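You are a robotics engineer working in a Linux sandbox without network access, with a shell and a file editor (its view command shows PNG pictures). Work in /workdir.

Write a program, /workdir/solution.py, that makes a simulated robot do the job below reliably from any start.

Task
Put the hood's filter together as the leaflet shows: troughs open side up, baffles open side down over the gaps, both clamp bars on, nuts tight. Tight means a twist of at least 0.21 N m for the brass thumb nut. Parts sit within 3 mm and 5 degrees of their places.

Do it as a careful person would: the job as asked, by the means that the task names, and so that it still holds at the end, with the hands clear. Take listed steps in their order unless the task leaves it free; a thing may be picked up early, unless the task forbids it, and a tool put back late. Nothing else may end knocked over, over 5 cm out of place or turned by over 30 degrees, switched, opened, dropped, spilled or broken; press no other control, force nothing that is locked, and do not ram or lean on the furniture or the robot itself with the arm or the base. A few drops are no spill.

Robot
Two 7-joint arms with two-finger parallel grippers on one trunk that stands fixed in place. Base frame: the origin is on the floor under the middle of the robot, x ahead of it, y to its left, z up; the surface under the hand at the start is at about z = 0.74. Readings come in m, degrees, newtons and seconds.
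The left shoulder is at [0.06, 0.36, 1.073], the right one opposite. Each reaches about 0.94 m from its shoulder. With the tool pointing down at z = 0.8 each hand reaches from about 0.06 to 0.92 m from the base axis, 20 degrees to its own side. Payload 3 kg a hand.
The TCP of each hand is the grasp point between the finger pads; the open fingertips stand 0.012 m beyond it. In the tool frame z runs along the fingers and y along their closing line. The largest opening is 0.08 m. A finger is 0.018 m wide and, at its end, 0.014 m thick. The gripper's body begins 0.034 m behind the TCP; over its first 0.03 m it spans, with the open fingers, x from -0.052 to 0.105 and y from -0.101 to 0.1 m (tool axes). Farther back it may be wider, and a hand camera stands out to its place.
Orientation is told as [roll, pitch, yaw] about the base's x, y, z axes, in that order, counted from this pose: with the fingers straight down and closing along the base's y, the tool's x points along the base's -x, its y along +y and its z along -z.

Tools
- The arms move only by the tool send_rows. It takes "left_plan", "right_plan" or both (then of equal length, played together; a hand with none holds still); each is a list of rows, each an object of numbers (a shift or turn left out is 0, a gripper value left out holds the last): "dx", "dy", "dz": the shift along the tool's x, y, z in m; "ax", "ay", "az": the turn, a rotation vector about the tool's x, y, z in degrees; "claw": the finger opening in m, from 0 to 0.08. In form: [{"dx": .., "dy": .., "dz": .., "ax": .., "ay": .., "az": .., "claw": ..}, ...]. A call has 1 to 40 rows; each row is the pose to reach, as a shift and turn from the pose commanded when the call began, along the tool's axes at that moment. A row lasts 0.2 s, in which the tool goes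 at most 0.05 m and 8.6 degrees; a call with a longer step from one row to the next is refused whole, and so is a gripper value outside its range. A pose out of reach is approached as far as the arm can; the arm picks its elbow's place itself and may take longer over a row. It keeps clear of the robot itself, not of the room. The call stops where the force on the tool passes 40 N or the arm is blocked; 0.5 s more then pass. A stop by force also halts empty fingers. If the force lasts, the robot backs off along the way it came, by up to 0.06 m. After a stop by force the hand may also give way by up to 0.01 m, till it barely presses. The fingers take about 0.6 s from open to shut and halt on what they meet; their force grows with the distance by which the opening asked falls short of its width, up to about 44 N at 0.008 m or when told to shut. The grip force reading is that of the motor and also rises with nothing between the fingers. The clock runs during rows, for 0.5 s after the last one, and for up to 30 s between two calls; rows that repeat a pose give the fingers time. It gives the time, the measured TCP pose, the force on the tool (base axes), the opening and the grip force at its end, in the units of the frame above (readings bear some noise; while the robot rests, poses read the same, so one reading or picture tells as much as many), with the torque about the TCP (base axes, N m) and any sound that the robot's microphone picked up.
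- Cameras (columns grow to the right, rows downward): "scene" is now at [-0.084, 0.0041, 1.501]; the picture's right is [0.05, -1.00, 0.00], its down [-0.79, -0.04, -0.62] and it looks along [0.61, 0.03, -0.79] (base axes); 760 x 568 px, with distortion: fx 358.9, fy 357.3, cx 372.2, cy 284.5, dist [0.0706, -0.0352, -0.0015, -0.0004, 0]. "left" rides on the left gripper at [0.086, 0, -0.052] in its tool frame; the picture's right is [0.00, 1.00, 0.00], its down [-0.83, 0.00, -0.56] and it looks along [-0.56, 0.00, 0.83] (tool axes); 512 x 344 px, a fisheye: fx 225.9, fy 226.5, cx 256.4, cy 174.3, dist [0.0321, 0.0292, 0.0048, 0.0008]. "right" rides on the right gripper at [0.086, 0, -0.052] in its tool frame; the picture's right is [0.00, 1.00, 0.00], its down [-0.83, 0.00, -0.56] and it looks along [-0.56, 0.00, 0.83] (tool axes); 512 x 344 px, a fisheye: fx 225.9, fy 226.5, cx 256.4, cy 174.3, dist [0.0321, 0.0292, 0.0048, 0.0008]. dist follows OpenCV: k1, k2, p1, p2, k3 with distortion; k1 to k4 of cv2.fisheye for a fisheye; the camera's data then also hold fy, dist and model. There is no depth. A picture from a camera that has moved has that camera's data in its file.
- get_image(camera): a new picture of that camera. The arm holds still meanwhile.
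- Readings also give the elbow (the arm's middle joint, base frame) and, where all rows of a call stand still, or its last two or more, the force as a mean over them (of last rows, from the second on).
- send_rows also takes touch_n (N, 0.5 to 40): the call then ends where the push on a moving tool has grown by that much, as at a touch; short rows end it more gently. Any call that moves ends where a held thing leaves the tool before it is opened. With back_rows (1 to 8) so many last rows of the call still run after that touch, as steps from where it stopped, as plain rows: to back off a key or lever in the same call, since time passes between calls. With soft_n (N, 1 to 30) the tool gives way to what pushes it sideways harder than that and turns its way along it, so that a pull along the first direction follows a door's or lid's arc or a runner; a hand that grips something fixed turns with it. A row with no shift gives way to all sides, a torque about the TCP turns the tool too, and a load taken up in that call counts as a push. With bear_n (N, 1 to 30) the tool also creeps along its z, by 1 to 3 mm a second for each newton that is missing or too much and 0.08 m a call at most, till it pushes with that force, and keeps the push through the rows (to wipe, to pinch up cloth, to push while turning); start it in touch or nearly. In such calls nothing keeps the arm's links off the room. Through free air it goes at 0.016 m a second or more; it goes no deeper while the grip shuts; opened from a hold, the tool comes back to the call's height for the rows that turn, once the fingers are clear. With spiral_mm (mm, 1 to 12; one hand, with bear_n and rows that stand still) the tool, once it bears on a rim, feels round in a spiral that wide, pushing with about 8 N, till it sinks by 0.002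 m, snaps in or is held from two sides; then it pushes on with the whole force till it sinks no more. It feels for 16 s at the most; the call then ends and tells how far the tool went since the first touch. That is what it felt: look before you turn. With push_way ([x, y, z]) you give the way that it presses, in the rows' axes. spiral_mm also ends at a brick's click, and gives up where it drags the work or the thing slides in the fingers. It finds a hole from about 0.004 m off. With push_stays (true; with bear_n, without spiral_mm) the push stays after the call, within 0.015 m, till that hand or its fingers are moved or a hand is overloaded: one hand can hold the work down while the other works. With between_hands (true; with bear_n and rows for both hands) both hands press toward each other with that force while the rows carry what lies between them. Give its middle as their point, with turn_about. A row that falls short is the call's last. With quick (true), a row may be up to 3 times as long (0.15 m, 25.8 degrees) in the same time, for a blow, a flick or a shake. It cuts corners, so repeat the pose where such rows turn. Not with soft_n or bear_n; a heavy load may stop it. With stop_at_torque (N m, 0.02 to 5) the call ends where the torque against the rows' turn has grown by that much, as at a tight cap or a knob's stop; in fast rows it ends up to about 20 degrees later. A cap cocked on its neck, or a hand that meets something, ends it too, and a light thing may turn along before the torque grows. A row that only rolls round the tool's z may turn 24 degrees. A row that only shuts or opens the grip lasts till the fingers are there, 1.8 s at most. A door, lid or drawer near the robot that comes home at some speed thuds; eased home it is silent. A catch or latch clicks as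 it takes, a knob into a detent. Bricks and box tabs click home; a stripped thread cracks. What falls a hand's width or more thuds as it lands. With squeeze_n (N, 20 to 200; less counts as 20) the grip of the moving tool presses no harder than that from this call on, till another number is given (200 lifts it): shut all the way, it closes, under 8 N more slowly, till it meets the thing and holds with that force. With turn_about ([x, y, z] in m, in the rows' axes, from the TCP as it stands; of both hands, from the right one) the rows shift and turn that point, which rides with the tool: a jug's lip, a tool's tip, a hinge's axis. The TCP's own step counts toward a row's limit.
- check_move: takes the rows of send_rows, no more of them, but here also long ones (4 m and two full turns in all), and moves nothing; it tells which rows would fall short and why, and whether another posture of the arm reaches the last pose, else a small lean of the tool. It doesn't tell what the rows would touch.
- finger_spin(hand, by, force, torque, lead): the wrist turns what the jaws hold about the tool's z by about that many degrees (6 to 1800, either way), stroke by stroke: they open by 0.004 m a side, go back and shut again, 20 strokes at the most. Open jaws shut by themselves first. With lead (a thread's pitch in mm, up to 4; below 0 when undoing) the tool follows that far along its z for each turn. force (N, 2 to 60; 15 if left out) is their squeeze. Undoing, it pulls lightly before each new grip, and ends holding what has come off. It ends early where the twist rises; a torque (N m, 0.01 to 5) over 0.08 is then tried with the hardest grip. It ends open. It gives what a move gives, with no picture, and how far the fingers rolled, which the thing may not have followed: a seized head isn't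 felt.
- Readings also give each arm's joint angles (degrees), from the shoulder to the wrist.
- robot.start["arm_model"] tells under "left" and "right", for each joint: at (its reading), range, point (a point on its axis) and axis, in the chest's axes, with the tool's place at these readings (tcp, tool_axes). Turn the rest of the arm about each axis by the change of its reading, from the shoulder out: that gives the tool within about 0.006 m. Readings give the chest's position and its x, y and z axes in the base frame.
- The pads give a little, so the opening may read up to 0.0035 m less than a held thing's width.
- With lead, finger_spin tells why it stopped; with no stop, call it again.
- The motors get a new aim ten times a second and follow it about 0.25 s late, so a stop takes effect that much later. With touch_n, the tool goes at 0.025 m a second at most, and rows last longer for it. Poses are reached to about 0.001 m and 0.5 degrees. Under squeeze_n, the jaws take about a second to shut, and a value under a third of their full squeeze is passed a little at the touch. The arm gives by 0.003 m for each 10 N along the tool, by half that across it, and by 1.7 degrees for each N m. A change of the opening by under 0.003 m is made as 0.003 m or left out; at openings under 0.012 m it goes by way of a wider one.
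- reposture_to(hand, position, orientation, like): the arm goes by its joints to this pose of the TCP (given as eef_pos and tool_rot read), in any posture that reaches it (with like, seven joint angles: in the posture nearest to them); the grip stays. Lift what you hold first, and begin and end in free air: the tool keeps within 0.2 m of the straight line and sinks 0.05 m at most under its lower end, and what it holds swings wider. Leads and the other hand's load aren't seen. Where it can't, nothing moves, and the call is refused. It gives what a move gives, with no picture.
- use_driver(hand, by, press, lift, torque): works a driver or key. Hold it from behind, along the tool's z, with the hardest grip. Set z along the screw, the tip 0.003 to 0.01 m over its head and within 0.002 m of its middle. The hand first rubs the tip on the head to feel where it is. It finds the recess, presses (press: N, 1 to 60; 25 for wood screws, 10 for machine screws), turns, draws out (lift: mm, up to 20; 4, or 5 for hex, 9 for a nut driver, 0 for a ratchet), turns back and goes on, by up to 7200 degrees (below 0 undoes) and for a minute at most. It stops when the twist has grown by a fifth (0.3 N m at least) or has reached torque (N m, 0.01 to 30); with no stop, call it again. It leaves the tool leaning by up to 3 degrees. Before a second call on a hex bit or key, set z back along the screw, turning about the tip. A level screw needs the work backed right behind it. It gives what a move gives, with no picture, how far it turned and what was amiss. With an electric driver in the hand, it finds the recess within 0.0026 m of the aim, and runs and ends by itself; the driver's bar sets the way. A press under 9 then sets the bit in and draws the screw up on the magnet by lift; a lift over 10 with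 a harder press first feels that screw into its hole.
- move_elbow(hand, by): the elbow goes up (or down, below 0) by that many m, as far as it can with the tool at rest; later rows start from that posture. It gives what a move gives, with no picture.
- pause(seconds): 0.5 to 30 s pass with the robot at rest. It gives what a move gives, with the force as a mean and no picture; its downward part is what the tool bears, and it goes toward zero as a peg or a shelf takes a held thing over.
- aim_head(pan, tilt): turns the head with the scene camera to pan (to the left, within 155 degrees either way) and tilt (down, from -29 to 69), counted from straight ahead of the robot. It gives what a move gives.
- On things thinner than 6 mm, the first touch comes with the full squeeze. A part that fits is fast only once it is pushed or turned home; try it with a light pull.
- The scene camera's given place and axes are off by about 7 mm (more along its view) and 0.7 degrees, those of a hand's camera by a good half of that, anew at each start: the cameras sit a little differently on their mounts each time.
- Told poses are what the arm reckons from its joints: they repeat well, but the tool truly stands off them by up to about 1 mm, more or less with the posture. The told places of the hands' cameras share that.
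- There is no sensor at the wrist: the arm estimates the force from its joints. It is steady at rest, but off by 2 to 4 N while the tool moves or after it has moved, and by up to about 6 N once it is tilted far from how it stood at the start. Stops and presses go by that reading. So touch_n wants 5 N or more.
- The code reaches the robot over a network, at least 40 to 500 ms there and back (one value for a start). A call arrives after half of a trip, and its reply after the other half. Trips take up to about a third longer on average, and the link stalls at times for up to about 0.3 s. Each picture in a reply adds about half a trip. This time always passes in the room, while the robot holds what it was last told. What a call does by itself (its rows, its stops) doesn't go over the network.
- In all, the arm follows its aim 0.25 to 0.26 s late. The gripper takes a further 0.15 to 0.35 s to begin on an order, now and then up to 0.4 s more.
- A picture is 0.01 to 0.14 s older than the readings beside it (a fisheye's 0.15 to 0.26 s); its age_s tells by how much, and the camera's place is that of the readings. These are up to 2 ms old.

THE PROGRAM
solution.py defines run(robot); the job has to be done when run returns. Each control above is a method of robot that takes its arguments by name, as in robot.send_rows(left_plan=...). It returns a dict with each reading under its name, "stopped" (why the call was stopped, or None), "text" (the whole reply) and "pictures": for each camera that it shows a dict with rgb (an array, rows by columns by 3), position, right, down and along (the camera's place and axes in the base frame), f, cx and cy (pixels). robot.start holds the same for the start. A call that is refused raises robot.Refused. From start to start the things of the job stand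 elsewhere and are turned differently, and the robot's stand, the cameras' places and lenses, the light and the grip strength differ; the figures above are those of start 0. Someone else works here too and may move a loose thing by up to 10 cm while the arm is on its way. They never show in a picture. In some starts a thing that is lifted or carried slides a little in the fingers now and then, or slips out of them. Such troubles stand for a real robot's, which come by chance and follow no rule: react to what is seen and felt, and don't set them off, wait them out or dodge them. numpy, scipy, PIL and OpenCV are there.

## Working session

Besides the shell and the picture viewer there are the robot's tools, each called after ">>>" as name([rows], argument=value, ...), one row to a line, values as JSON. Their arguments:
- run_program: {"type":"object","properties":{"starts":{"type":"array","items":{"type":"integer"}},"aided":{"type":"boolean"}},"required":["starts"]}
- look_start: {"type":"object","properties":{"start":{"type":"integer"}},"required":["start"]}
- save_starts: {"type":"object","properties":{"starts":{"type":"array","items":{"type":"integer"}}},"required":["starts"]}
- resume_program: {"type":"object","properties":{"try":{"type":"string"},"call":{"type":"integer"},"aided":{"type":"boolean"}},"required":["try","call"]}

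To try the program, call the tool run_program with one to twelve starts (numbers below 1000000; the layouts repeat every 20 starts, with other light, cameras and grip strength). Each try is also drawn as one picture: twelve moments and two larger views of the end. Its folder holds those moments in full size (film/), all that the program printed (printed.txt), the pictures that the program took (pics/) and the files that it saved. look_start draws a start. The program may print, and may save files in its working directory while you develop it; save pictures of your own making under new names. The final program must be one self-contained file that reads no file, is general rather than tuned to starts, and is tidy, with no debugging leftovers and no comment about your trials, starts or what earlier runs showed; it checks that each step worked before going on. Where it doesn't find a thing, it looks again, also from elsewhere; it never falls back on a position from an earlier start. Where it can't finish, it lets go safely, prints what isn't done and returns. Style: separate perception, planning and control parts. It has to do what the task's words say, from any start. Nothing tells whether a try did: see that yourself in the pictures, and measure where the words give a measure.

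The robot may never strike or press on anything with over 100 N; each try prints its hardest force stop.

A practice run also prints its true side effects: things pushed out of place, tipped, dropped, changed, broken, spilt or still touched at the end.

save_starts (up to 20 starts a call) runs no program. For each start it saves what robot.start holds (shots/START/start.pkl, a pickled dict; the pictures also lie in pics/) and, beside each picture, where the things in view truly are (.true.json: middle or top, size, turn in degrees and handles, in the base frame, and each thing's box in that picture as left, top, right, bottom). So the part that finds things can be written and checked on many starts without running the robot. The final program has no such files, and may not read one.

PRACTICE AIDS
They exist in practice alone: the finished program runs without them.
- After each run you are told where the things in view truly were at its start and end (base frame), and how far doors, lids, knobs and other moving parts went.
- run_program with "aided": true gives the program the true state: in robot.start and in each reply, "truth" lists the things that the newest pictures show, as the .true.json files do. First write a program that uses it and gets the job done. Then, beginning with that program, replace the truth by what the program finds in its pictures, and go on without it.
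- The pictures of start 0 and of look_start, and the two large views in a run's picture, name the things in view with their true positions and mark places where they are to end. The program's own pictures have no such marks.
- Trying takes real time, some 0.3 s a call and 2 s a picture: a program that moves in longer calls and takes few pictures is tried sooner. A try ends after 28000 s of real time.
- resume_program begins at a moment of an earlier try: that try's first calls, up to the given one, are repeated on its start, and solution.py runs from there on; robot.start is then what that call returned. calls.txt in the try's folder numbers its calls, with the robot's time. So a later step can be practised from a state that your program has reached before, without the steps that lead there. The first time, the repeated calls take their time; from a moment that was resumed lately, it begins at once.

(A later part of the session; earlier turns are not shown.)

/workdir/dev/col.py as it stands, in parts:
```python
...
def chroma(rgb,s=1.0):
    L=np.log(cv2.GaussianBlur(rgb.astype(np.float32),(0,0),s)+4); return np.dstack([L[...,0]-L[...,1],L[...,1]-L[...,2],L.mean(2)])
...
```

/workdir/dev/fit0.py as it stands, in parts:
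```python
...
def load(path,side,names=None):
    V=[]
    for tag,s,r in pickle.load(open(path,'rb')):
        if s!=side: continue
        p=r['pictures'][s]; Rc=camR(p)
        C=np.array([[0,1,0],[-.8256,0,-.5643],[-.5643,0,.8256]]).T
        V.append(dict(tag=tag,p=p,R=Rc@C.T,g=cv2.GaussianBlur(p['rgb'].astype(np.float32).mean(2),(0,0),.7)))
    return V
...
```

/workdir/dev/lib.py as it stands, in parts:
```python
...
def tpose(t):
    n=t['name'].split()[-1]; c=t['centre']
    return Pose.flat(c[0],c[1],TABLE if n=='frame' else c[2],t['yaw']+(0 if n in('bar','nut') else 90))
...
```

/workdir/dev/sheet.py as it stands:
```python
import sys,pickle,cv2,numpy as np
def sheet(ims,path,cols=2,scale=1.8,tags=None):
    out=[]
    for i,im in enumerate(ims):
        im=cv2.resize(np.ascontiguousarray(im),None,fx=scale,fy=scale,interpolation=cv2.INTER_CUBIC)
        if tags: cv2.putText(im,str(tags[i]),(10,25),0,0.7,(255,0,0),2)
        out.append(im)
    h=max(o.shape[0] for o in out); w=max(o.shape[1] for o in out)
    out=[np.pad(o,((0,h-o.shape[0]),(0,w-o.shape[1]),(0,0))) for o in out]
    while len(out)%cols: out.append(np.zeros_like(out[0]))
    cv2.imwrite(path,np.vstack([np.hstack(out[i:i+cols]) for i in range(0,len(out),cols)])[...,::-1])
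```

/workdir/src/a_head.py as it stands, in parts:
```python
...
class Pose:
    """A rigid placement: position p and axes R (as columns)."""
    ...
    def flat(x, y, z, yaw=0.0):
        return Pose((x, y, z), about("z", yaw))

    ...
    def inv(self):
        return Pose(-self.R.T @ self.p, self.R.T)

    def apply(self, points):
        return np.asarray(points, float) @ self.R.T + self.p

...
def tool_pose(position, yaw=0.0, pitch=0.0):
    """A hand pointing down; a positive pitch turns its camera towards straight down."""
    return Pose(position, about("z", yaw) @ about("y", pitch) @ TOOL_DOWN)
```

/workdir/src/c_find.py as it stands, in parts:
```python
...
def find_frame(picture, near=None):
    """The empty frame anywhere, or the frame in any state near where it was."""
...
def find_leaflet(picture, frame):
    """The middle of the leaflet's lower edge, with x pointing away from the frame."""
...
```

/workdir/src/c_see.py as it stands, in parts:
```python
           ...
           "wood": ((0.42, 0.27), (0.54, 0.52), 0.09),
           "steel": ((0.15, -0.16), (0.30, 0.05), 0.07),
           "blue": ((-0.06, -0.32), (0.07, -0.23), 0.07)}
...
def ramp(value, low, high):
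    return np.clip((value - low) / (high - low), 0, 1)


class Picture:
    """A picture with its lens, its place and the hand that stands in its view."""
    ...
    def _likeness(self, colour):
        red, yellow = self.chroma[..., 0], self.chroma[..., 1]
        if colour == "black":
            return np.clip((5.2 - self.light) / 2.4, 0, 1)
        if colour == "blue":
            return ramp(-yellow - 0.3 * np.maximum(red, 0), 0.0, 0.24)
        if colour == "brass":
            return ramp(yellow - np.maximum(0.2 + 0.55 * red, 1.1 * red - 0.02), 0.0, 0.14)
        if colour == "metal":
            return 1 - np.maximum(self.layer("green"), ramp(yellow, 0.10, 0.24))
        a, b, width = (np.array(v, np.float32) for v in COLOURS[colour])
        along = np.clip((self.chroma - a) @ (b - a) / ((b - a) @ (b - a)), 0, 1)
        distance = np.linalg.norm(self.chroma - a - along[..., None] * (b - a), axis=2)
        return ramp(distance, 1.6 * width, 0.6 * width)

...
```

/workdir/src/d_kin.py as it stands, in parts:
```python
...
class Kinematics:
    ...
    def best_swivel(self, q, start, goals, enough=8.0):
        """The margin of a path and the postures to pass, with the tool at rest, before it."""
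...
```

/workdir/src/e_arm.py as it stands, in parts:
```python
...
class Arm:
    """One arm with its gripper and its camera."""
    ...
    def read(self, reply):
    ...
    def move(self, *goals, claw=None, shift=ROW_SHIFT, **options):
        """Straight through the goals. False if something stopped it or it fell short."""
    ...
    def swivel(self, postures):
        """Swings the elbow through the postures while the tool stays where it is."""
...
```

```bash
cd /workdir && cat src/d_kin.py src/e_arm.py dev/lib.py dev/sv1.py dev/t11.py
```

```text
# ======================================================================================
# Planning: postures and paths
# ======================================================================================

ROW_SHIFT, ROW_TURN = 0.045, 8.0            # longest step from one row to the next
YAW_MIDDLE = {"left": -70.0, "right": 70.0}  # middle of each wrist's range of yaw
LOWEST_ELBOW = 1.12


def split_yaw(side, R):
    """A tool orientation as a yaw within the wrist's range and the lean that remains."""
    upright = Pose(R=R @ TOOL_DOWN)
    yaw = YAW_MIDDLE[side] + wrap(upright.yaw - YAW_MIDDLE[side])
    return yaw, turn_vector(about("z", -yaw) @ upright.R)


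def interpolate(side, start, goals, shift=ROW_SHIFT, degrees=ROW_TURN):
    """Poses along straight lines through the goals, turning the way the wrist allows."""
    poses = []
    for goal in goals:
        (yaw0, lean0), (yaw1, lean1) = split_yaw(side, start.R), split_yaw(side, goal.R)
        swing = math.hypot(yaw1 - yaw0, math.degrees(np.linalg.norm(lean1 - lean0)))
        count = max(1, math.ceil(max(np.linalg.norm(goal.p - start.p) / shift, swing / degrees)))
        for k in np.arange(1, count + 1) / count:
            R = about("z", yaw0 + k * (yaw1 - yaw0)) @ turn(lean0 + k * (lean1 - lean0))
            poses.append(Pose(start.p + k * (goal.p - start.p), R @ TOOL_DOWN))
        start = goal
    return poses


class Kinematics:
    """The joints of one arm. All methods take a stack of postures, in radians."""

    def __init__(self, start, side):
        model, chest = start["arm_model"][side], np.array(start["chest axes"]).T
        origin = np.array(start["chest position"])
        self.side = side
        self.zero = np.radians(model["at"])
        self.limits = np.radians(model["range"])
        self.points = np.array(model["point"]) @ chest.T + origin
        self.axes = unit(np.array(model["axis"]) @ chest.T)
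        self.tool = Pose(chest @ model["tcp"] + origin, chest @ np.array(model["tool_axes"]).T)
        self.cross = np.array([np.cross(np.eye(3), axis) for axis in self.axes])

    def forward(self, q):
        """Tool positions, tool axes, Jacobians and elbow positions."""
        R, t = np.tile(np.eye(3), (len(q), 1, 1)), np.zeros((len(q), 3))
        points, axes = [], []
        for point, axis, K, angle in zip(self.points, self.axes, self.cross, (q - self.zero).T):
            points.append(R @ point + t)
            axes.append(R @ axis)
            angle = angle[:, None, None]
            R = R @ (np.eye(3) + np.sin(angle) * K + (1 - np.cos(angle)) * (K @ K))
            t = points[-1] - R @ point
        p, points, axes = R @ self.tool.p + t, np.stack(points, 1), np.stack(axes, 1)
        jacobian = np.concatenate([np.cross(axes, p[:, None] - points), axes], 2)
        return p, R @ self.tool.R, jacobian.transpose(0, 2, 1), points[:, 3]

    def follow(self, q, pose, rounds=2):
        """The least joint motion that brings the tool to a nearby pose."""
        for _ in range(rounds):
            p, R, J, elbow = self.forward(q)
            spin = 0.5 * np.cross(R.transpose(0, 2, 1), pose.R.T).sum(1)
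            error = np.concatenate([pose.p - p, spin], 1)
            JT = J.transpose(0, 2, 1)
            step = (JT @ np.linalg.solve(J @ JT + 2e-5 * np.eye(6), error[..., None]))[..., 0]
            q = q + step / np.maximum(1, np.abs(step).max(1, keepdims=True) / 0.4)
        return q, np.linalg.norm(error[:, :3], axis=1), elbow

    def margin(self, q, elbow):
        """Degrees left to the nearest joint limit, a stretched arm or a low elbow."""
        joints = np.degrees(np.minimum(q - self.limits[:, 0], self.limits[:, 1] - q).min(1))
        stretch = (np.degrees(q[:, 3]) - 35.0) / 2
        inward = elbow[:, 1] * np.sign(self.points[0, 1])
        return np.min([joints, stretch, 200 * (elbow[:, 2] - LOWEST_ELBOW),
                       200 * (inward - 0.10)], axis=0)

    def track(self, q, poses):
        """The smallest margin of each posture while the tool runs through the poses."""
        worst = np.full(len(q), 90.0)
        for pose in poses:
            q, error, elbow = self.follow(q, pose)
            worst = np.minimum(worst, np.where(error > 0.004, -30.0, self.margin(q, elbow)))
        return worst

    def swivels(self, q, stride=0.16, count=22):
        """Postures with the same tool pose as q, in order; also the index of q among them."""
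        p, R, J, _ = self.forward(q[None])
        pose, way = Pose(p[0], R[0]), np.linalg.svd(J[0])[2][-1]
        ends, ways = np.array([q, q]), np.array([way, -way])
        sides, alive = ([], []), np.array([True, True])
        for _ in range(count):
            ends, _, elbow = self.follow(ends + stride * ways, pose)
            alive &= self.margin(ends, elbow) > 1.0
            if not alive.any():
                break
            for k in np.flatnonzero(alive):
                sides[k].append(ends[k])
            null = np.linalg.svd(self.forward(ends)[2])[2][:, -1]
            ways = null * np.sign((null * ways).sum(1, keepdims=True))
        return np.array(sides[1][::-1] + [q] + sides[0]), len(sides[1])

    def best_swivel(self, q, start, goals, enough=8.0):
        """The margin of a path and the postures to pass, with the tool at rest, before it."""
        poses = interpolate(self.side, start, goals, 0.03, 10.0)
        direct = self.track(q[None], poses)[0]
        if direct >= enough:
            return direct, []
        family, here = self.swivels(q)
        margins = self.track(family, poses)
        best = int(np.argmax(np.minimum(margins, enough + 4)
                             - 0.12 * np.abs(np.arange(len(family)) - here)))
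        steps = math.ceil(abs(best - here) / 8)
        stops = np.linspace(here, best, steps + 1)[1:].round().astype(int)
        return margins[best], [family[k] for k in stops]




# ======================================================================================
# Control: one arm
# ======================================================================================

ROW_KEYS = ("dx", "dy", "dz", "ax", "ay", "az")
MOST_ROWS = 40


class Arm:
    """One arm with its gripper and its camera."""

    def __init__(self, robot, side):
        self.robot, self.side = robot, side
        self.sign = 1 if side == "left" else -1
        self.kinematics = Kinematics(robot.start, side)
        self.mount = Pose()                 # how the camera truly sits, from its given place
        self.read(robot.start)

    def read(self, reply):
        def get(key):
            return reply[f"{self.side}_{key}"]
        turned = Rotation.from_euler("xyz", get("tool_rot"), degrees=True).as_matrix()
        self.pose = Pose(get("eef_pos"), turned @ TOOL_DOWN)
        self.joints = np.radians(get("joint angles"))
        self.width = get("width")
        self.stopped = reply.get("stopped")
        self.reply = reply

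    def send(self, rows, **options):
        self.read(self.robot.send_rows(**{f"{self.side}_plan": rows}, **options))

    def rows(self, poses, claw=None):
        rows = []
        for pose in poses:
            step = self.pose.step_to(pose)
            rows.append(dict(zip(ROW_KEYS, map(float, np.r_[step[:3], np.degrees(step[3:])]))))
            if claw is not None:
                rows[-1]["claw"] = float(claw)
        return rows

    def move(self, *goals, claw=None, shift=ROW_SHIFT, **options):
        """Straight through the goals. False if something stopped it or it fell short."""
        for _ in range(8):
            poses = interpolate(self.side, self.pose, goals, shift)
            turns = np.array([np.linalg.norm(self.pose.step_to(pose)[3:]) for pose in poses])
            count = int(min([MOST_ROWS, len(poses), *np.flatnonzero(turns > 2.9)]))
            self.send(self.rows(poses[:count], claw), **options)
            if self.stopped or not self.near(poses[count - 1], 0.008, 3.0):
                return False
            if count == len(poses):
                return True
            goals = poses[count:]
        return False

    def near(self, pose, distance, degrees):
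        step = self.pose.step_to(pose)
        return (np.linalg.norm(step[:3]) < distance
                and np.linalg.norm(step[3:]) < math.radians(degrees))

    def swivel(self, postures):
        """Swings the elbow through the postures while the tool stays where it is."""
        pose = self.pose
        angles = Rotation.from_matrix(pose.R @ TOOL_DOWN).as_euler("xyz", degrees=True)
        for q in postures:
            try:
                self.read(self.robot.reposture_to(hand=self.side, position=pose.p.tolist(),
                                                  orientation=angles.tolist(),
                                                  like=np.degrees(q).tolist()))
            except self.robot.Refused:
                return

    def grip(self, opening):
        self.send([{"claw": float(opening)}])
import sys,pickle,json,time,glob; sys.path.insert(0,'dev')
from sheet import sheet
import os
for f in ('a_head','b_shapes','c_see','c_find','d_kin'):
    if os.path.exists(f'src/{f}.py'): exec(compile(open(f'src/{f}.py').read(),f'src/{f}.py','exec'))
CAM=Pose((0.086,0,-0.052),np.array([[0,1,0],[-.8256,0,-.5643],[-.5643,0,.8256]]).T)
def tool_of(r,side):
    s=r.get('state')
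    if s: return Pose(s[side+'_eef_pos'],Rotation.from_euler('xyz',s[side+'_tool_rot'],degrees=True).as_matrix()@TOOL_DOWN),s[side+'_width']
    return Picture(r['pictures'][side]).given@CAM.inv(),0.08
def pic(r,side,mount=Pose()):
    if side=='scene': return Picture(r['pictures'][side],mount)
    t,w=tool_of(r,side); p=Picture(r['pictures'][side],mount,[(hand_shape(w),t)]); p.tool=t; return p
def truths(r,n): return [t for t in r['truth'] if t['name'].split()[-1]==n]
def tpose(t):
    n=t['name'].split()[-1]; c=t['centre']
    return Pose.flat(c[0],c[1],TABLE if n=='frame' else c[2],t['yaw']+(0 if n in('bar','nut') else 90))
def draw(p,items,scale=2,things=(),gamma=.8):
    im=cv2.resize((255*(p.data['rgb']/255.)**gamma).astype(np.uint8),None,fx=scale,fy=scale,interpolation=cv2.INTER_CUBIC)
    for shape,pose in items:
        e=Edges(p,shape,pose,[x for x in things if x[1] is not pose],4)
        if not e.count: continue
        _,w=e.match(np.zeros(6),1.0)
        for u,k in zip(e.at,w): cv2.circle(im,tuple(np.round((u+.5)*scale-.5).astype(int)),1,(0,255,0) if k>.5 else (255,255,0) if k>.2 else (255,0,0),-1)
    return im[::-1,::-1] if p.fisheye else im
def fmt(pose): 
    e=Rotation.from_matrix(pose.R).as_euler('xyz',degrees=True); return f'({pose.p[0]*1000:.1f},{pose.p[1]*1000:.1f},{pose.p[2]*1000:.1f} | {e[0]:.1f},{e[1]:.1f},{e[2]:.2f})'

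import pickle, time
def run(robot):
    A={s:Arm(robot,s) for s in ('left','right')}; shots=[]
    T=robot.start['truth']
    def snap(a,tag):
        r=robot.get_image(camera=a if isinstance(a,str) else a.side)
        if not isinstance(a,str): r['state']=a.reply; print(tag,a.side,a.reply['t'],a.pose.p.round(4),np.degrees(a.joints).round().tolist(),a.stopped)
        shots.append((tag,a if isinstance(a,str) else a.side,r)); pickle.dump(shots,open('shots.pkl','wb')); return r
    def travel(a,*goals,then=(),**kw):
        m,post=a.kinematics.best_swivel(a.joints,a.pose,list(goals)+list(then))
        if post:
            t=a.reply['t']; p=a.pose; a.swivel(post); print('  swivel',round(m),len(post),'dt',round(a.reply['t']-t,1),'err',np.degrees(a.joints-post[-1]).round().tolist(),(p.step_to(a.pose)*1000).round(1))
        ok=a.move(*goals,**kw)
        if not ok: print('  FAILED',round(m),a.stopped,(a.pose.step_to(goals[-1])*1000).round(1))
        return ok
    f=[t for t in T if t['name']=='filter frame'][0]; F=Pose.flat(*f['centre'][:2],.74,f['yaw']+90)
    home={s:tool_pose((.50,.42*A[s].sign,.98)) for s in A}
    for s in A: travel(A[s],home[s])
    snap('scene','scene')
    for s in A:
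        a=A[s]; snap(a,'home')
        for yaw in (0,-90*a.sign,-180*a.sign):
            c=tool_pose(F.apply([-.01,0,.14]),F.yaw+yaw); c=c.nudged(np.array([.035,0,0,0,0,0]))
            travel(a,c); snap(a,'frame')
        travel(a,a.pose.raised(.05),tool_pose(F.apply([-.05,.1*a.sign,.2]),-60*a.sign))
        for t in T:
            n=t['name'].split()[-1]; c=np.array(t['centre'])
            if s=='left' and n=='nut' and t['tilt']>10:
                print(t)
                for yaw,h in ((0,.07),(-90,.07),(-90,.04),(-180,.05)):
                    if travel(a,tool_pose((c[0],c[1],max(a.pose.p[2],.83)),yaw),tool_pose((c[0],c[1],.76+h),yaw)): snap(a,'nut')
                a.move(a.pose.raised(.06))
            if s=='right' and n=='baffle' and t['tilt']>3:
                print(t); yaw=70+wrap(t['yaw']+90-70,180)
                g=tool_pose((c[0],c[1],.83),yaw).nudged(np.array([.013,0,0,0,0,0]))
                if travel(a,g.raised(.03),g,claw=.05): snap(a,'baffle')
                a.move(a.pose.raised(.06))
        travel(a,home[s])
    print('end',a.reply['t'])
from lib import *
ims=[]
def test(p,T,tag):
    t0=time.time(); F=find_frame(p); tf=tpose([t for t in T if t['name']=='filter frame'][0]); off=F.p-tf.p
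    L=find_leaflet(p,F); tl=[t for t in T if 'leaflet' in t['name']]
    out=f'{tag} frame {(off[:2]*1000).round()} {F.yaw-tf.yaw:.0f}'
    if L and tl: q=tpose(tl[0]); out+=f' leaf {((q.inv().apply(L.p-off))[:2]*1000).round()} {L.yaw-q.yaw:.0f}'
    elif not L: out+=' NOLEAF'
    for shapes in ((TROUGH,BAFFLE),(BAR,),(NUT,)):
        fd=find_parts(p,shapes,F,L,least=.2); used=set(); good=[];bad=[]
        for sc,sh,pose in fd:
            c=[i for i,t in enumerate(T) if t['name'].split()[-1]==sh.name and np.linalg.norm((pose.p-off)[:2]-t['centre'][:2])<.025]
            if c: used.add(c[0]); good.append(round(sc,2))
            else: bad.append((sh.name[:2],round(sc,2),pose.p[:2].round(2).tolist()))
        miss=[(t['name'].split()[-1],t['centre'][:2]) for i,t in enumerate(T) if t['name'].split()[-1] in [s.name for s in shapes] and i not in used]
        out+=f'\n    {shapes[0].name} min {min(good or [0])} bad {bad[:3]} miss {miss}'
    print(out,round(time.time()-t0,1))
for s in range(20):
    st=pickle.load(open(f'shots/{s}/start.pkl','rb')); T=json.load(open(f'shots/{s}/pics/000_scene.true.json'))['things']
    p=Picture(st['pictures']['scene']); test(p,T,s)
    if s in (3,10,14,17):
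        v=TopView(p,PARTS_PLANE); ims+=[p.sample(p.rgb,v.pixels).astype(np.uint8)[::-1,::-1],(np.dstack([v.layer('brass'),v.layer('steel'),v.layer('blue')])*255).astype(np.uint8)[::-1,::-1]]
sheet(ims,'tmp/a.png',scale=1.5)
```

```bash
cd /workdir && cat dev/sheet.py dev/t8.py && python -c "
import json
for t in json.load(open('shots/0/pics/000_scene.true.json'))['things']: print(t)
" | cut -c1-260; ls start0/pics; ls runs
```

```text
import sys,pickle,cv2,numpy as np
def sheet(ims,path,cols=2,scale=1.8,tags=None):
    out=[]
    for i,im in enumerate(ims):
        im=cv2.resize(np.ascontiguousarray(im),None,fx=scale,fy=scale,interpolation=cv2.INTER_CUBIC)
        if tags: cv2.putText(im,str(tags[i]),(10,25),0,0.7,(255,0,0),2)
        out.append(im)
    h=max(o.shape[0] for o in out); w=max(o.shape[1] for o in out)
    out=[np.pad(o,((0,h-o.shape[0]),(0,w-o.shape[1]),(0,0))) for o in out]
    while len(out)%cols: out.append(np.zeros_like(out[0]))
    cv2.imwrite(path,np.vstack([np.hstack(out[i:i+cols]) for i in range(0,len(out),cols)])[...,::-1])
from lib import *
from t7 import bundle
def cal(shots,side,guess):
    si=[]
    for r in shots:
        p=pic(r,side); si.append((p,fit([p],FRAME,guess,spread_of(5,5,5,.6,.6,1))))
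    m,F,bad=calibrate(si,guess)
    print(side,'mount',fmt(m),'frame',fmt(F),round(bad,1))
    for p,f in si: print('    ',(f.pose.step_to(p.camera@(p.given@m).inv()@F)*[1000,1000,1000,57,57,57]).round(2),round(f.support,2))
    return m,F
if __name__=='__main__':
    M={}
    for n in (3,10,14,17):
        S=pickle.load(open(f'runs/008_start{n}/shots.pkl','rb'))
        for side in ('left','right'):
            sh=[r for t,s,r in S if t=='frame' and s==side]; M[n,side],_=cal(sh,side,tpose(truths(sh[0],'frame')[0]))
    S=pickle.load(open('runs/002_start0/shots.pkl','rb'))
    m,F=cal([S[i][2] for i in (3,4,5,9,11,12)],'left',Pose.flat(.543,.0282,.74,5.2)); M[0,'left']=m
    pickle.dump({k:(v.p,v.R) for k,v in M.items()},open('tmp/mounts.pkl','wb'))
    ims=[]
    for i,n,sh in ((13,'bar',BAR),(14,'bar',BAR),(15,'bar',BAR),(16,'nut',NUT),(17,'nut',NUT),(18,'trough',TROUGH),(19,'trough',TROUGH)):
        r=S[i][2]; p=pic(r,'left',m); it=[]
        for t in truths(r,n):
            f=fit([p],sh,tpose(t),spread_of(3,3,4,1,1,1)); print(i,n,t['centre'],t['yaw'],fmt(f.pose),round(f.support,2),f.count); it.append((sh,f.pose))
        ims.append(draw(p,it))
    sheet([ims[i] for i in (0,2,3,5)],'tmp/a.png',scale=.95)
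{'name': 'filter frame', 'centre': [0.543, 0.028, 0.761], 'size': [0.262, 0.212, 0.042], 'yaw': -85.0, 'tilt': 0, 'foot_top_z': [0.74, 0.782], 'box': [328, 241, 433, 311]}
{'name': 'short steel trough', 'centre': [0.576, 0.304, 0.759], 'size': [0.042, 0.168, 0.014], 'yaw': -6.0, 'tilt': 0, 'foot_top_z': [0.752, 0.766], 'box': [246, 249, 311, 271]}
{'name': 'short steel trough', 'centre': [0.495, 0.332, 0.759], 'size': [0.042, 0.168, 0.014], 'yaw': 2.0, 'tilt': 0, 'foot_top_z': [0.752, 0.766], 'box': [226, 274, 296, 290]}
{'name': 'short steel trough', 'centre': [0.418, 0.324, 0.759], 'size': [0.042, 0.168, 0.014], 'yaw': 4.0, 'tilt': 0, 'foot_top_z': [0.752, 0.766], 'box': [220, 298, 293, 315]}
{'name': 'long steel baffle', 'centre': [0.652, -0.33, 0.757], 'size': [0.042, 0.2, 0.016], 'yaw': -52.0, 'tilt': 6, 'foot_top_z': [0.74, 0.775], 'box': [475, 226, 544, 273]}
{'name': 'long steel baffle', 'centre': [0.499, -0.27, 0.76], 'size': [0.042, 0.2, 0.016], 'yaw': 1.0, 'tilt': 0, 'foot_top_z': [0.752, 0.768], 'box': [453, 280, 537, 299]}
{'name': 'long steel baffle', 'centre': [0.422, -0.267, 0.76], 'size': [0.042, 0.2, 0.016], 'yaw': 0.0, 'tilt': 0, 'foot_top_z': [0.752, 0.768], 'box': [455, 304, 543, 326]}
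{'name': 'long steel baffle', 'centre': [0.35, -0.29, 0.76], 'size': [0.042, 0.2, 0.016], 'yaw': -178.0, 'tilt': 0, 'foot_top_z': [0.752, 0.768], 'box': [467, 331, 562, 352]}
{'name': 'blue clamp bar', 'centre': [0.317, 0.032, 0.764], 'size': [0.262, 0.023, 0.008], 'yaw': -85.0, 'tilt': 0, 'foot_top_z': [0.76, 0.768], 'box': [314, 340, 430, 354]}
{'name': 'blue clamp bar', 'centre': [0.372, 0.037, 0.764], 'size': [0.262, 0.023, 0.008], 'yaw': -85.0, 'tilt': 0, 'foot_top_z': [0.76, 0.768], 'box': [316, 319, 427, 333]}
{'name': 'brass thumb nut', 'centre': [0.334, 0.448, 0.759], 'size': [0.028, 0.027, 0.014], 'yaw': -118.0, 'tilt': 0, 'foot_top_z': [0.752, 0.766], 'box': [188, 327, 202, 340]}
{'name': 'brass thumb nut', 'centre': [0.342, 0.395, 0.759], 'size': [0.028, 0.027, 0.014], 'yaw': -71.0, 'tilt': 0, 'foot_top_z': [0.752, 0.766], 'box': [212, 325, 225, 337]}
{'name': 'filter leaflet', 'centre': [0.793, 0.013, 0.873], 'size': [0.42, 0.193, 0.265], 'yaw': -96.0, 'tilt': 0, 'foot_top_z': [0.74, 1.005], 'box': [313, 118, 468, 244]}
{'name': 'trough board', 'centre': [0.457, 0.335, 0.746], 'size': [0.256, 0.326, 0.012], 'yaw': -88.0, 'tilt': 0, 'foot_top_z': [0.74, 0.752], 'box': [185, 249, 315, 356]}
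{'name': 'baffle board', 'centre': [0.461, -0.266, 0.746], 'size': [0.256, 0.326, 0.012], 'yaw': -89.0, 'tilt': 0, 'foot_top_z': [0.74, 0.752], 'box': [438, 255, 567, 368]}
{'name': 'clamp bar board', 'centre': [0.344, 0.035, 0.75], 'size': [0.286, 0.101, 0.02], 'yaw': -85.0, 'tilt': 0, 'foot_top_z': [0.74, 0.76], 'box': [310, 319, 435, 362]}
000_left.json
000_left.png
000_right.json
000_right.png
000_scene.json
000_scene.png
002_start0
003_start0
004_start0
005_start0
006_start0
007_start0
008_start10
008_start14
008_start17
008_start3
```

View /workdir/start0/pics/000_scene.png

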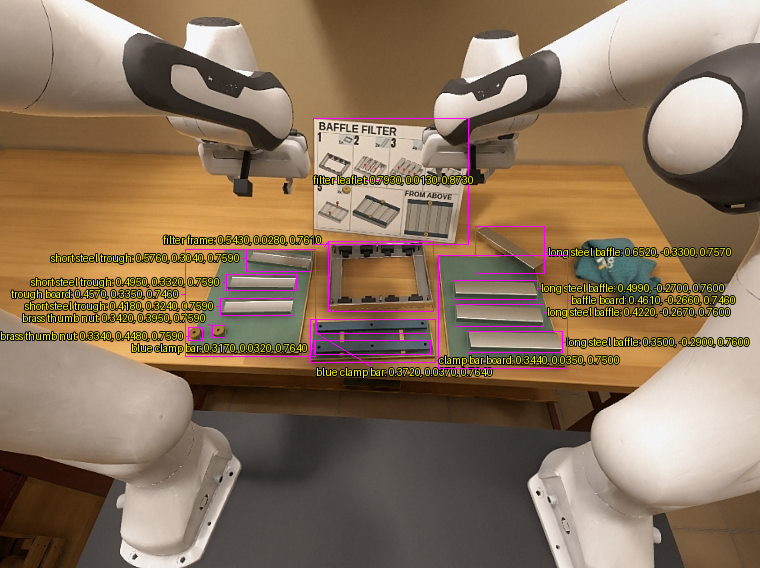

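```bash
cd /workdir && cat > dev/lay.py <<'E'
import json
for s in range(20):
    T=json.load(open(f'shots/{s}/pics/000_scene.true.json'))['things']; o=f'{s}:'
    for n in ('frame','leaflet','trough','baffle','bar','nut'):
        o+=' '+n[:2].upper()
        for t in T:
            if t['name'].split()[-1]==n:
                y=t['yaw']+(0 if n=='bar' else 90); y=(y+90)%180-90
                o+=f"({t['centre'][0]*100:.0f},{t['centre'][1]*100:.0f}"+(f",{y:.0f}" if n!='nut' else '')+(f" t{t['tilt']}" if t['tilt']>2 else '')+')'
    print(o)
E
python dev/lay.py; python - <<'E'
import json,collections
c=collections.Counter()
for s in range(20):
    for t in json.load(open(f'/workdir/shots/{s}/pics/000_scene.true.json'))['things']: c[t['name']]+=1
print(c)
E
```

```text
0: FR(54,3,5) LE(79,1,-6) TR(58,30,84)(50,33,-88)(42,32,-86) BA(65,-33,38 t6)(50,-27,-89)(42,-27,-90)(35,-29,-88) BA(32,3,-85)(37,4,-85) NU(33,45)(34,40)
1: FR(64,3,0) LE(90,1,2) TR(68,33,88)(61,38,-83)(46,43,24) BA(74,-37,-86 t18)(60,-35,-86)(52,-31,-85)(40,-34,-77 t18) BA(41,3,88)(47,3,88) NU(51,23)(46,34)
2: FR(60,12,-7) LE TR(62,43,-89)(55,42,-87)(47,41,-85) BA(72,-24,-9 t5)(55,-17,-82)(47,-20,88)(36,-22,70) BA(38,13,-90)(43,13,-90) NU(35,46)(41,37)
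3: FR(65,9,3) LE TR(68,38,88)(61,38,-90)(53,37,-88) BA(69,-26,-80)(60,-22,89)(53,-21,88)(44,-29,-89) BA(43,8,87)(48,8,87) NU(39,37 t90)(40,28 t63)
4: FR(64,-2,0) LE TR(68,27,82)(60,30,89)(47,39,-9) BA(77,-36,85)(60,-32,-86)(52,-32,-87)(43,-39,83) BA(43,-2,-90)(48,-2,-90) NU(44,22)(53,24)
5: FR(66,8,-2) LE(90,16,-3) TR(68,38,84)(60,38,86)(52,38,88) BA(77,-26,54 t6)(61,-22,-86)(53,-22,-87)(44,-23,-86) BA(43,8,-90)(48,8,-90) NU(47,44)(46,30)
6: FR(60,9,3) LE TR(64,36,86)(55,38,-87)(42,50,-60) BA(71,-27,-46 t5)(55,-22,88)(47,-22,87)(38,-22,-86) BA(38,8,87)(44,8,87) NU(38,38)(38,28)
7: FR(50,3,2) LE(76,7,-1) TR(51,28,83)(45,34,88)(32,29,-17) BA(56,-25,-72)(46,-27,-90)(38,-37,-88)(30,-27,88) BA(29,2,-88)(34,2,-88) NU(39,46)(25,38)
8: FR(60,-1,-5) LE(88,-6,9) TR(62,28,87)(55,28,89)(47,28,-89) BA(67,-38,-73)(55,-32,-90)(48,-32,89)(38,-36,-67) BA(37,-2,89)(42,-2,89) NU(39,34)(37,18)
9: FR(54,8,4) LE(83,6,-16) TR(60,48,-65)(50,39,88)(42,39,-90) BA(58,-22,88)(50,-22,87)(42,-21,86)(35,-22,85) BA(33,8,-90)(38,8,-90) NU(30,28)(36,44)
10: FR(51,4,2) LE(76,9,-7) TR(54,33,88)(47,40,85)(36,33,-63) BA(54,-24,-78)(44,-31,-79)(37,-28,-86)(29,-28,84) BA(28,4,-88)(33,4,-88) NU(27,23)(25,38 t53)
11: FR(60,0,-3) LE TR(66,24,-60)(56,28,-90)(44,40,24) BA(70,-33,28 t6)(56,-32,-90)(47,-41,-90)(40,-32,88) BA(39,-1,-88)(44,-1,-88) NU(50,25)(37,24)
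12: FR(61,-1,-3) LE(87,-4,4) TR(64,28,88)(56,28,-90)(50,29,-86) BA(68,-39,-78 t13)(56,-32,-90)(48,-32,89)(39,-30,85) BA(38,-1,-86)(43,-1,-86) NU(37,36)(43,39)
13: FR(50,4,-7) LE(77,5,7) TR(54,41,-76)(46,33,-89)(38,32,-87) BA(58,-31,-85 t18)(46,-27,-86)(38,-27,-87)(30,-28,-88) BA(27,4,89)(32,4,89) NU(32,38)(26,36)
14: FR(51,10,0) LE(77,16,-8) TR(54,38,88)(47,35,89)(39,48,-88) BA(53,-25,-85)(46,-22,-90)(38,-30,79)(30,-22,88) BA(28,8,-90)(33,8,-90) NU(28,46)(24,33 t90)
15: FR(56,8,1) LE(83,4,9) TR(58,38,88)(50,41,79)(43,37,-88) BA(58,-21,-89)(50,-22,-90)(42,-21,89)(35,-22,88) BA(33,8,-90)(38,8,-90) NU(46,26)(36,46)
16: FR(65,3,4) LE TR(68,33,88)(61,32,-90)(48,26,-22) BA(77,-28,29 t5)(61,-27,-90)(53,-27,89)(45,-27,88) BA(43,2,87)(48,2,87) NU(52,34)(45,40)
17: FR(49,8,-3) LE(74,10,2) TR(55,36,65)(46,39,87)(38,45,80) BA(63,-24,-49 t6)(46,-22,-90)(38,-22,89)(27,-20,89 t18) BA(28,8,-90)(33,8,-90) NU(25,28)(39,26 t58)
18: FR(54,-2,0) LE(79,-3,1) TR(58,28,88)(51,28,-90)(43,27,-88) BA(67,-33,5 t5)(51,-32,-90)(43,-32,89)(35,-32,88) BA(32,-3,89)(38,-3,89) NU(36,36)(45,15)
19: FR(54,-2,3) LE(80,3,-10) TR(58,28,88)(51,28,-90)(43,27,-88) BA(66,-34,-44 t6)(51,-32,-90)(43,-36,-79)(32,-30,-86) BA(33,-1,87)(38,-2,87) NU(35,37)(36,25)
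Counter({'long steel baffle': 80, 'short steel trough': 60, 'blue clamp bar': 40, 'brass thumb nut': 40, 'filter frame': 20, 'trough board': 20, 'baffle board': 20, 'clamp bar board': 17, 'filter leaflet': 14, 'teal t-shirt': 2})
```

```bash
cd /workdir && python - <<'E'
import sys,pickle; sys.path.insert(0,'dev')
from sheet import sheet
ims=[pickle.load(open(f'shots/{s}/start.pkl','rb'))['pictures']['scene']['rgb'][130:430,110:660] for s in (1,2,5,8,11,12,13,16,18,19)]
sheet(ims,'tmp/a.png',cols=2,scale=1.3,tags=(1,2,5,8,11,12,13,16,18,19))
E
```

```text
(no output)
```

View /workdir/tmp/a.png

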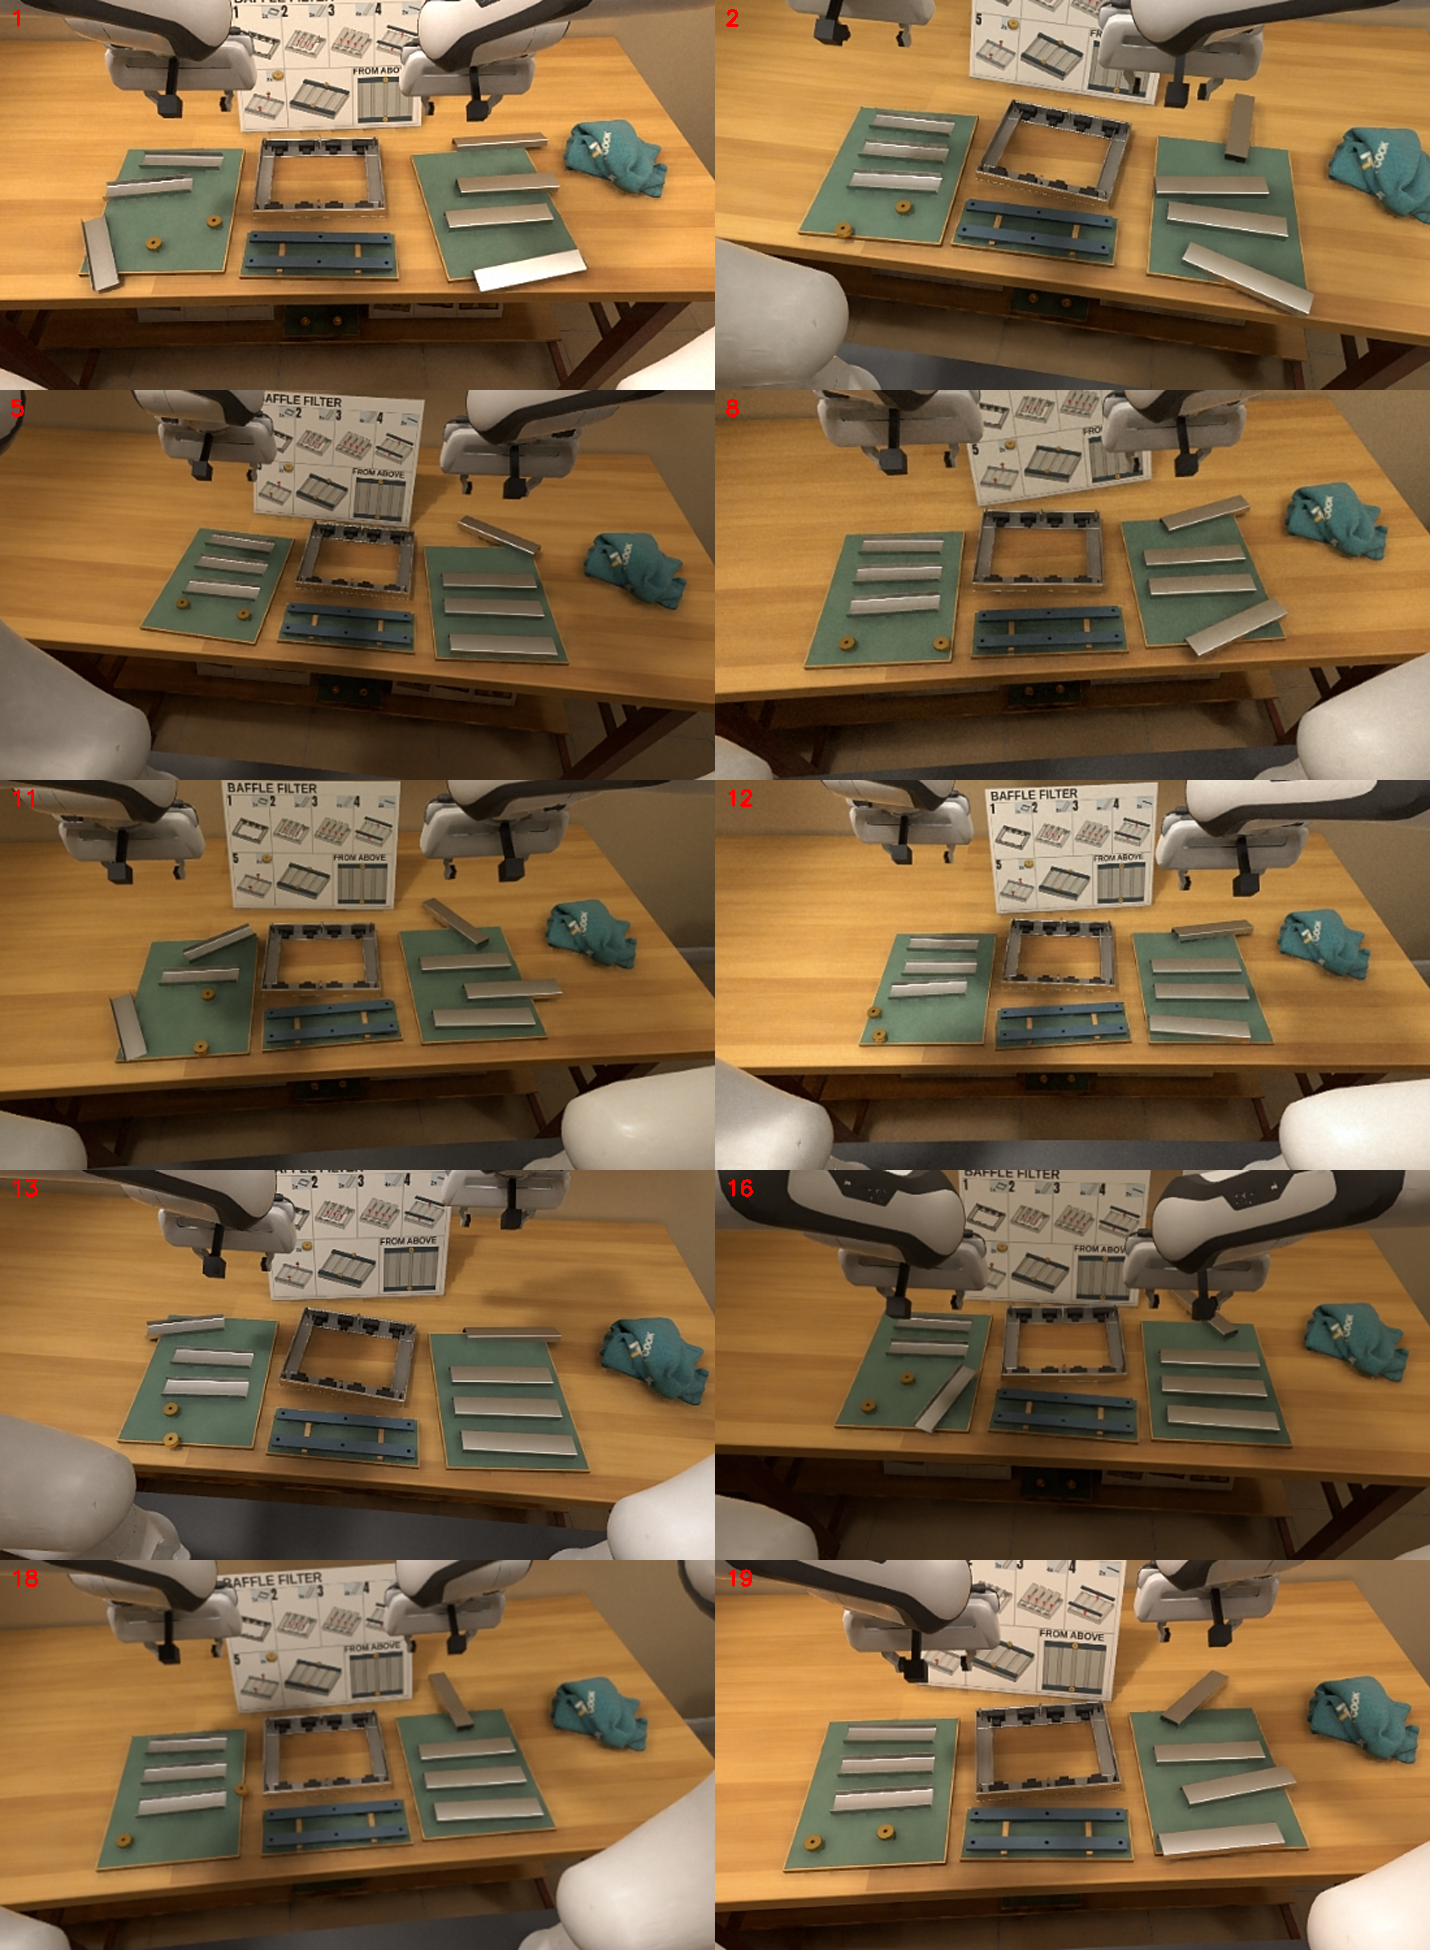

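```bash
cd /workdir && cat > dev/t12.py <<'E'
from lib import *
for s in range(20):
    st=pickle.load(open(f'shots/{s}/start.pkl','rb')); T=json.load(open(f'shots/{s}/pics/000_scene.true.json'))['things']
    p=Picture(st['pictures']['scene']); o=f'{s}'
    def at(t,dx=0,dy=0):
        b=t['box']; u,v=(b[0]+b[2])//2+dx,(b[1]+b[3])//2+dy; return p.chroma[v,u].round(2).tolist(),round(float(p.light[v,u]),1)
    B=sorted([t for t in T if t['name'].endswith('baffle')],key=lambda t:-t['centre'][0])
    fr=[t for t in T if t['name']=='filter frame'][0]
    bars=[t for t in T if t['name']=='blue clamp bar']; nuts=[t for t in T if t['name'].endswith('nut')]
    f=lambda x:'(%.2f %.2f|%.1f)'%(*x[0],x[1])
    print(s,'far',f(at(B[0])),'2nd',f(at(B[1])),'wood',f(at(fr)),f(at(B[0],45,-25)),'bar',f(at(bars[0],12,-1)),'nut',f(at(nuts[0],3,-1)))
E
python dev/t12.py
```

```text
0 far (0.34 0.10|4.6) 2nd (0.26 -0.01|4.9) wood (0.50 0.43|4.6) (0.47 0.45|4.7) bar (0.01 -0.26|4.5) nut (0.39 0.50|4.6)
1 far (0.25 -0.02|5.1) 2nd (0.27 0.03|4.9) wood (0.50 0.42|4.8) (0.43 0.39|5.1) bar (0.02 -0.24|4.3) nut (0.41 0.52|4.6)
2 far (0.32 0.06|4.6) 2nd (0.28 -0.00|4.8) wood (0.51 0.40|4.7) (0.44 0.43|4.9) bar (0.03 -0.23|4.2) nut (0.43 0.52|4.7)
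3 far (0.29 0.03|4.5) 2nd (0.27 0.01|4.5) wood (0.55 0.48|4.1) (0.50 0.47|4.5) bar (0.03 -0.22|3.8) nut (0.57 0.79|4.1)
4 far (0.28 0.00|4.6) 2nd (0.25 -0.03|4.8) wood (0.48 0.41|4.7) (0.43 0.42|4.8) bar (-0.01 -0.28|4.5) nut (0.40 0.47|4.4)
5 far (0.26 -0.03|4.5) 2nd (0.26 -0.02|4.5) wood (0.51 0.41|4.4) (0.47 0.46|4.6) bar (0.01 -0.26|3.9) nut (0.40 0.50|4.2)
6 far (0.31 0.05|4.6) 2nd (0.26 0.00|4.7) wood (0.51 0.40|4.7) (0.44 0.42|4.8) bar (0.02 -0.23|4.1) nut (0.41 0.47|4.6)
7 far (0.26 -0.00|4.7) 2nd (0.26 -0.04|4.8) wood (0.49 0.40|4.6) (0.44 0.44|4.8) bar (0.01 -0.28|4.3) nut (0.46 0.62|4.3)
8 far (0.28 0.01|4.7) 2nd (0.28 0.01|4.7) wood (0.51 0.41|4.5) (0.46 0.46|4.7) bar (0.02 -0.26|4.2) nut (0.41 0.55|4.4)
9 far (0.26 0.00|4.9) 2nd (0.25 -0.03|4.9) wood (0.49 0.44|4.6) (0.42 0.41|5.0) bar (0.02 -0.24|4.3) nut (0.40 0.50|4.8)
10 far (0.25 -0.01|5.0) 2nd (0.24 -0.03|5.0) wood (0.52 0.39|4.5) (0.44 0.42|5.0) bar (0.00 -0.26|4.7) nut (0.41 0.50|4.8)
11 far (0.31 0.05|4.3) 2nd (0.27 -0.02|4.5) wood (0.50 0.38|4.4) (0.44 0.42|4.6) bar (-0.00 -0.28|4.3) nut (0.43 0.57|4.0)
12 far (0.32 0.05|4.7) 2nd (0.24 -0.03|4.9) wood (0.49 0.35|4.7) (0.43 0.40|4.9) bar (-0.01 -0.28|4.6) nut (0.33 0.46|4.6)
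13 far (0.31 0.06|4.6) 2nd (0.28 0.01|4.7) wood (0.54 0.47|4.3) (0.51 0.49|4.5) bar (0.04 -0.23|4.2) nut (0.41 0.49|4.6)
14 far (0.26 0.00|4.9) 2nd (0.25 -0.02|4.9) wood (0.53 0.37|4.4) (0.44 0.43|4.8) bar (0.04 -0.25|4.4) nut (0.37 0.48|4.7)
15 far (0.31 0.02|4.7) 2nd (0.27 0.01|4.8) wood (0.53 0.47|4.3) (0.42 0.41|5.0) bar (0.04 -0.23|4.2) nut (0.50 0.69|4.4)
16 far (0.25 -0.02|3.1) 2nd (0.27 -0.01|4.5) wood (0.51 0.40|4.4) (0.31 0.01|4.2) bar (-0.01 -0.28|4.1) nut (0.41 0.55|4.1)
17 far (0.33 0.07|4.5) 2nd (0.27 -0.01|4.7) wood (0.48 0.39|4.6) (0.48 0.45|4.6) bar (0.01 -0.24|4.3) nut (0.45 0.54|4.3)
18 far (0.33 0.10|4.4) 2nd (0.26 -0.01|4.8) wood (0.49 0.44|4.4) (0.43 0.41|4.8) bar (-0.01 -0.28|4.4) nut (0.40 0.51|4.4)
19 far (0.32 0.06|4.6) 2nd (0.25 -0.03|4.9) wood (0.52 0.42|4.4) (0.43 0.43|4.9) bar (-0.00 -0.27|4.4) nut (0.39 0.51|4.7)
```

```bash
cd /workdir && python - <<'E'
import re
p='src/c_see.py'; s=open(p).read()
s=s.replace('"steel": ((0.15, -0.16), (0.30, 0.05), 0.07)','"steel": ((0.15, -0.16), (0.34, 0.10), 0.07)')
s=s.replace('ramp(yellow, 0.10, 0.24))','ramp(yellow, 0.14, 0.28))')
open(p,'w').write(s)
E
cat > dev/t13.py <<'E'
from lib import *
for s in range(20):
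    st=pickle.load(open(f'shots/{s}/start.pkl','rb')); T=json.load(open(f'shots/{s}/pics/000_scene.true.json'))['things']
    p=Picture(st['pictures']['scene']); F=find_frame(p); L=find_leaflet(p,F)
    tf=tpose([t for t in T if t['name']=='filter frame'][0]); tl=[t for t in T if 'leaflet' in t['name']]
    o=f'{s} stud-foot {-L.inv().apply(F.apply([.094,0,0]))[0]*1000:.0f} yaw rel {L.yaw-F.yaw:.0f}'
    if tl: q=tpose(tl[0]); o+=f'  truth {(-q.inv().apply(tf.apply([.094,0,0]))[0]-.0965)*1000:.0f} {q.yaw-tf.yaw:.0f}'
    print(o)
E
python dev/t13.py
cat > dev/x5.py <<'E'

import pickle
def run(robot):
    a=Arm(robot,'left'); b=Arm(robot,'right'); T=robot.start['truth']
    f=[t for t in T if t['name']=='filter frame'][0]; F=Pose.flat(*f['centre'][:2],.74,f['yaw']+90)
    b.move(tool_pose((.45,-.5,1.0)))
    r=robot.get_image(camera='scene')
    l=[t for t in r['truth']+T if 'leaflet' in t['name']][0]; L=Pose.flat(*l['centre'][:2],.74,l['yaw']+90)@Pose((-.0965,0,0)); print(l)
    a.move(tool_pose(L.apply([-.17,-.04,.12]),L.yaw),claw=.024)
    for yaw,z in ((0,.06),(-30,.06),(-60,.06),(-90,.06),(-90,.10),(-180,.06)):
        g=tool_pose(L.apply([-.11,-.04,z]),L.yaw+yaw)
        m,post=a.kinematics.best_swivel(a.joints,a.pose,[g]); a.swivel(post)
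        a.move(g)
        a.move(tool_pose(L.apply([.03,-.04,z]),L.yaw+yaw),touch_n=6)
        print(yaw,z,'foot coords',(L.inv().apply(a.pose.p)*1000).round(1),a.stopped,a.reply['left_ft_force'],a.reply['left_torque'])
        r=robot.get_image(camera='scene'); print([t for t in r['truth'] if 'leaflet' in t['name']])
        a.move(g)
E
cat src/a_head.py src/d_kin.py src/e_arm.py dev/x5.py > solution.py
```

```text
0 stud-foot 64 yaw rel -12  truth 61 -11
1 stud-foot 63 yaw rel 2  truth 63 2
2 stud-foot 87 yaw rel 2
3 stud-foot 71 yaw rel -3
4 stud-foot 53 yaw rel -2
5 stud-foot 58 yaw rel -2  truth 46 -1
6 stud-foot 62 yaw rel 3
7 stud-foot 72 yaw rel -5  truth 71 -3
8 stud-foot 94 yaw rel 13  truth 77 14
9 stud-foot 92 yaw rel -19  truth 93 -20
10 stud-foot 59 yaw rel -9  truth 54 -9
11 stud-foot 86 yaw rel -1
12 stud-foot 68 yaw rel 7  truth 71 7
13 stud-foot 90 yaw rel 15  truth 87 14
14 stud-foot 61 yaw rel -8  truth 60 -8
15 stud-foot 76 yaw rel 10  truth 74 8
16 stud-foot 36 yaw rel -9
17 stud-foot 54 yaw rel 5  truth 54 5
18 stud-foot 58 yaw rel 2  truth 56 1
19 stud-foot 61 yaw rel -10  truth 58 -13
```

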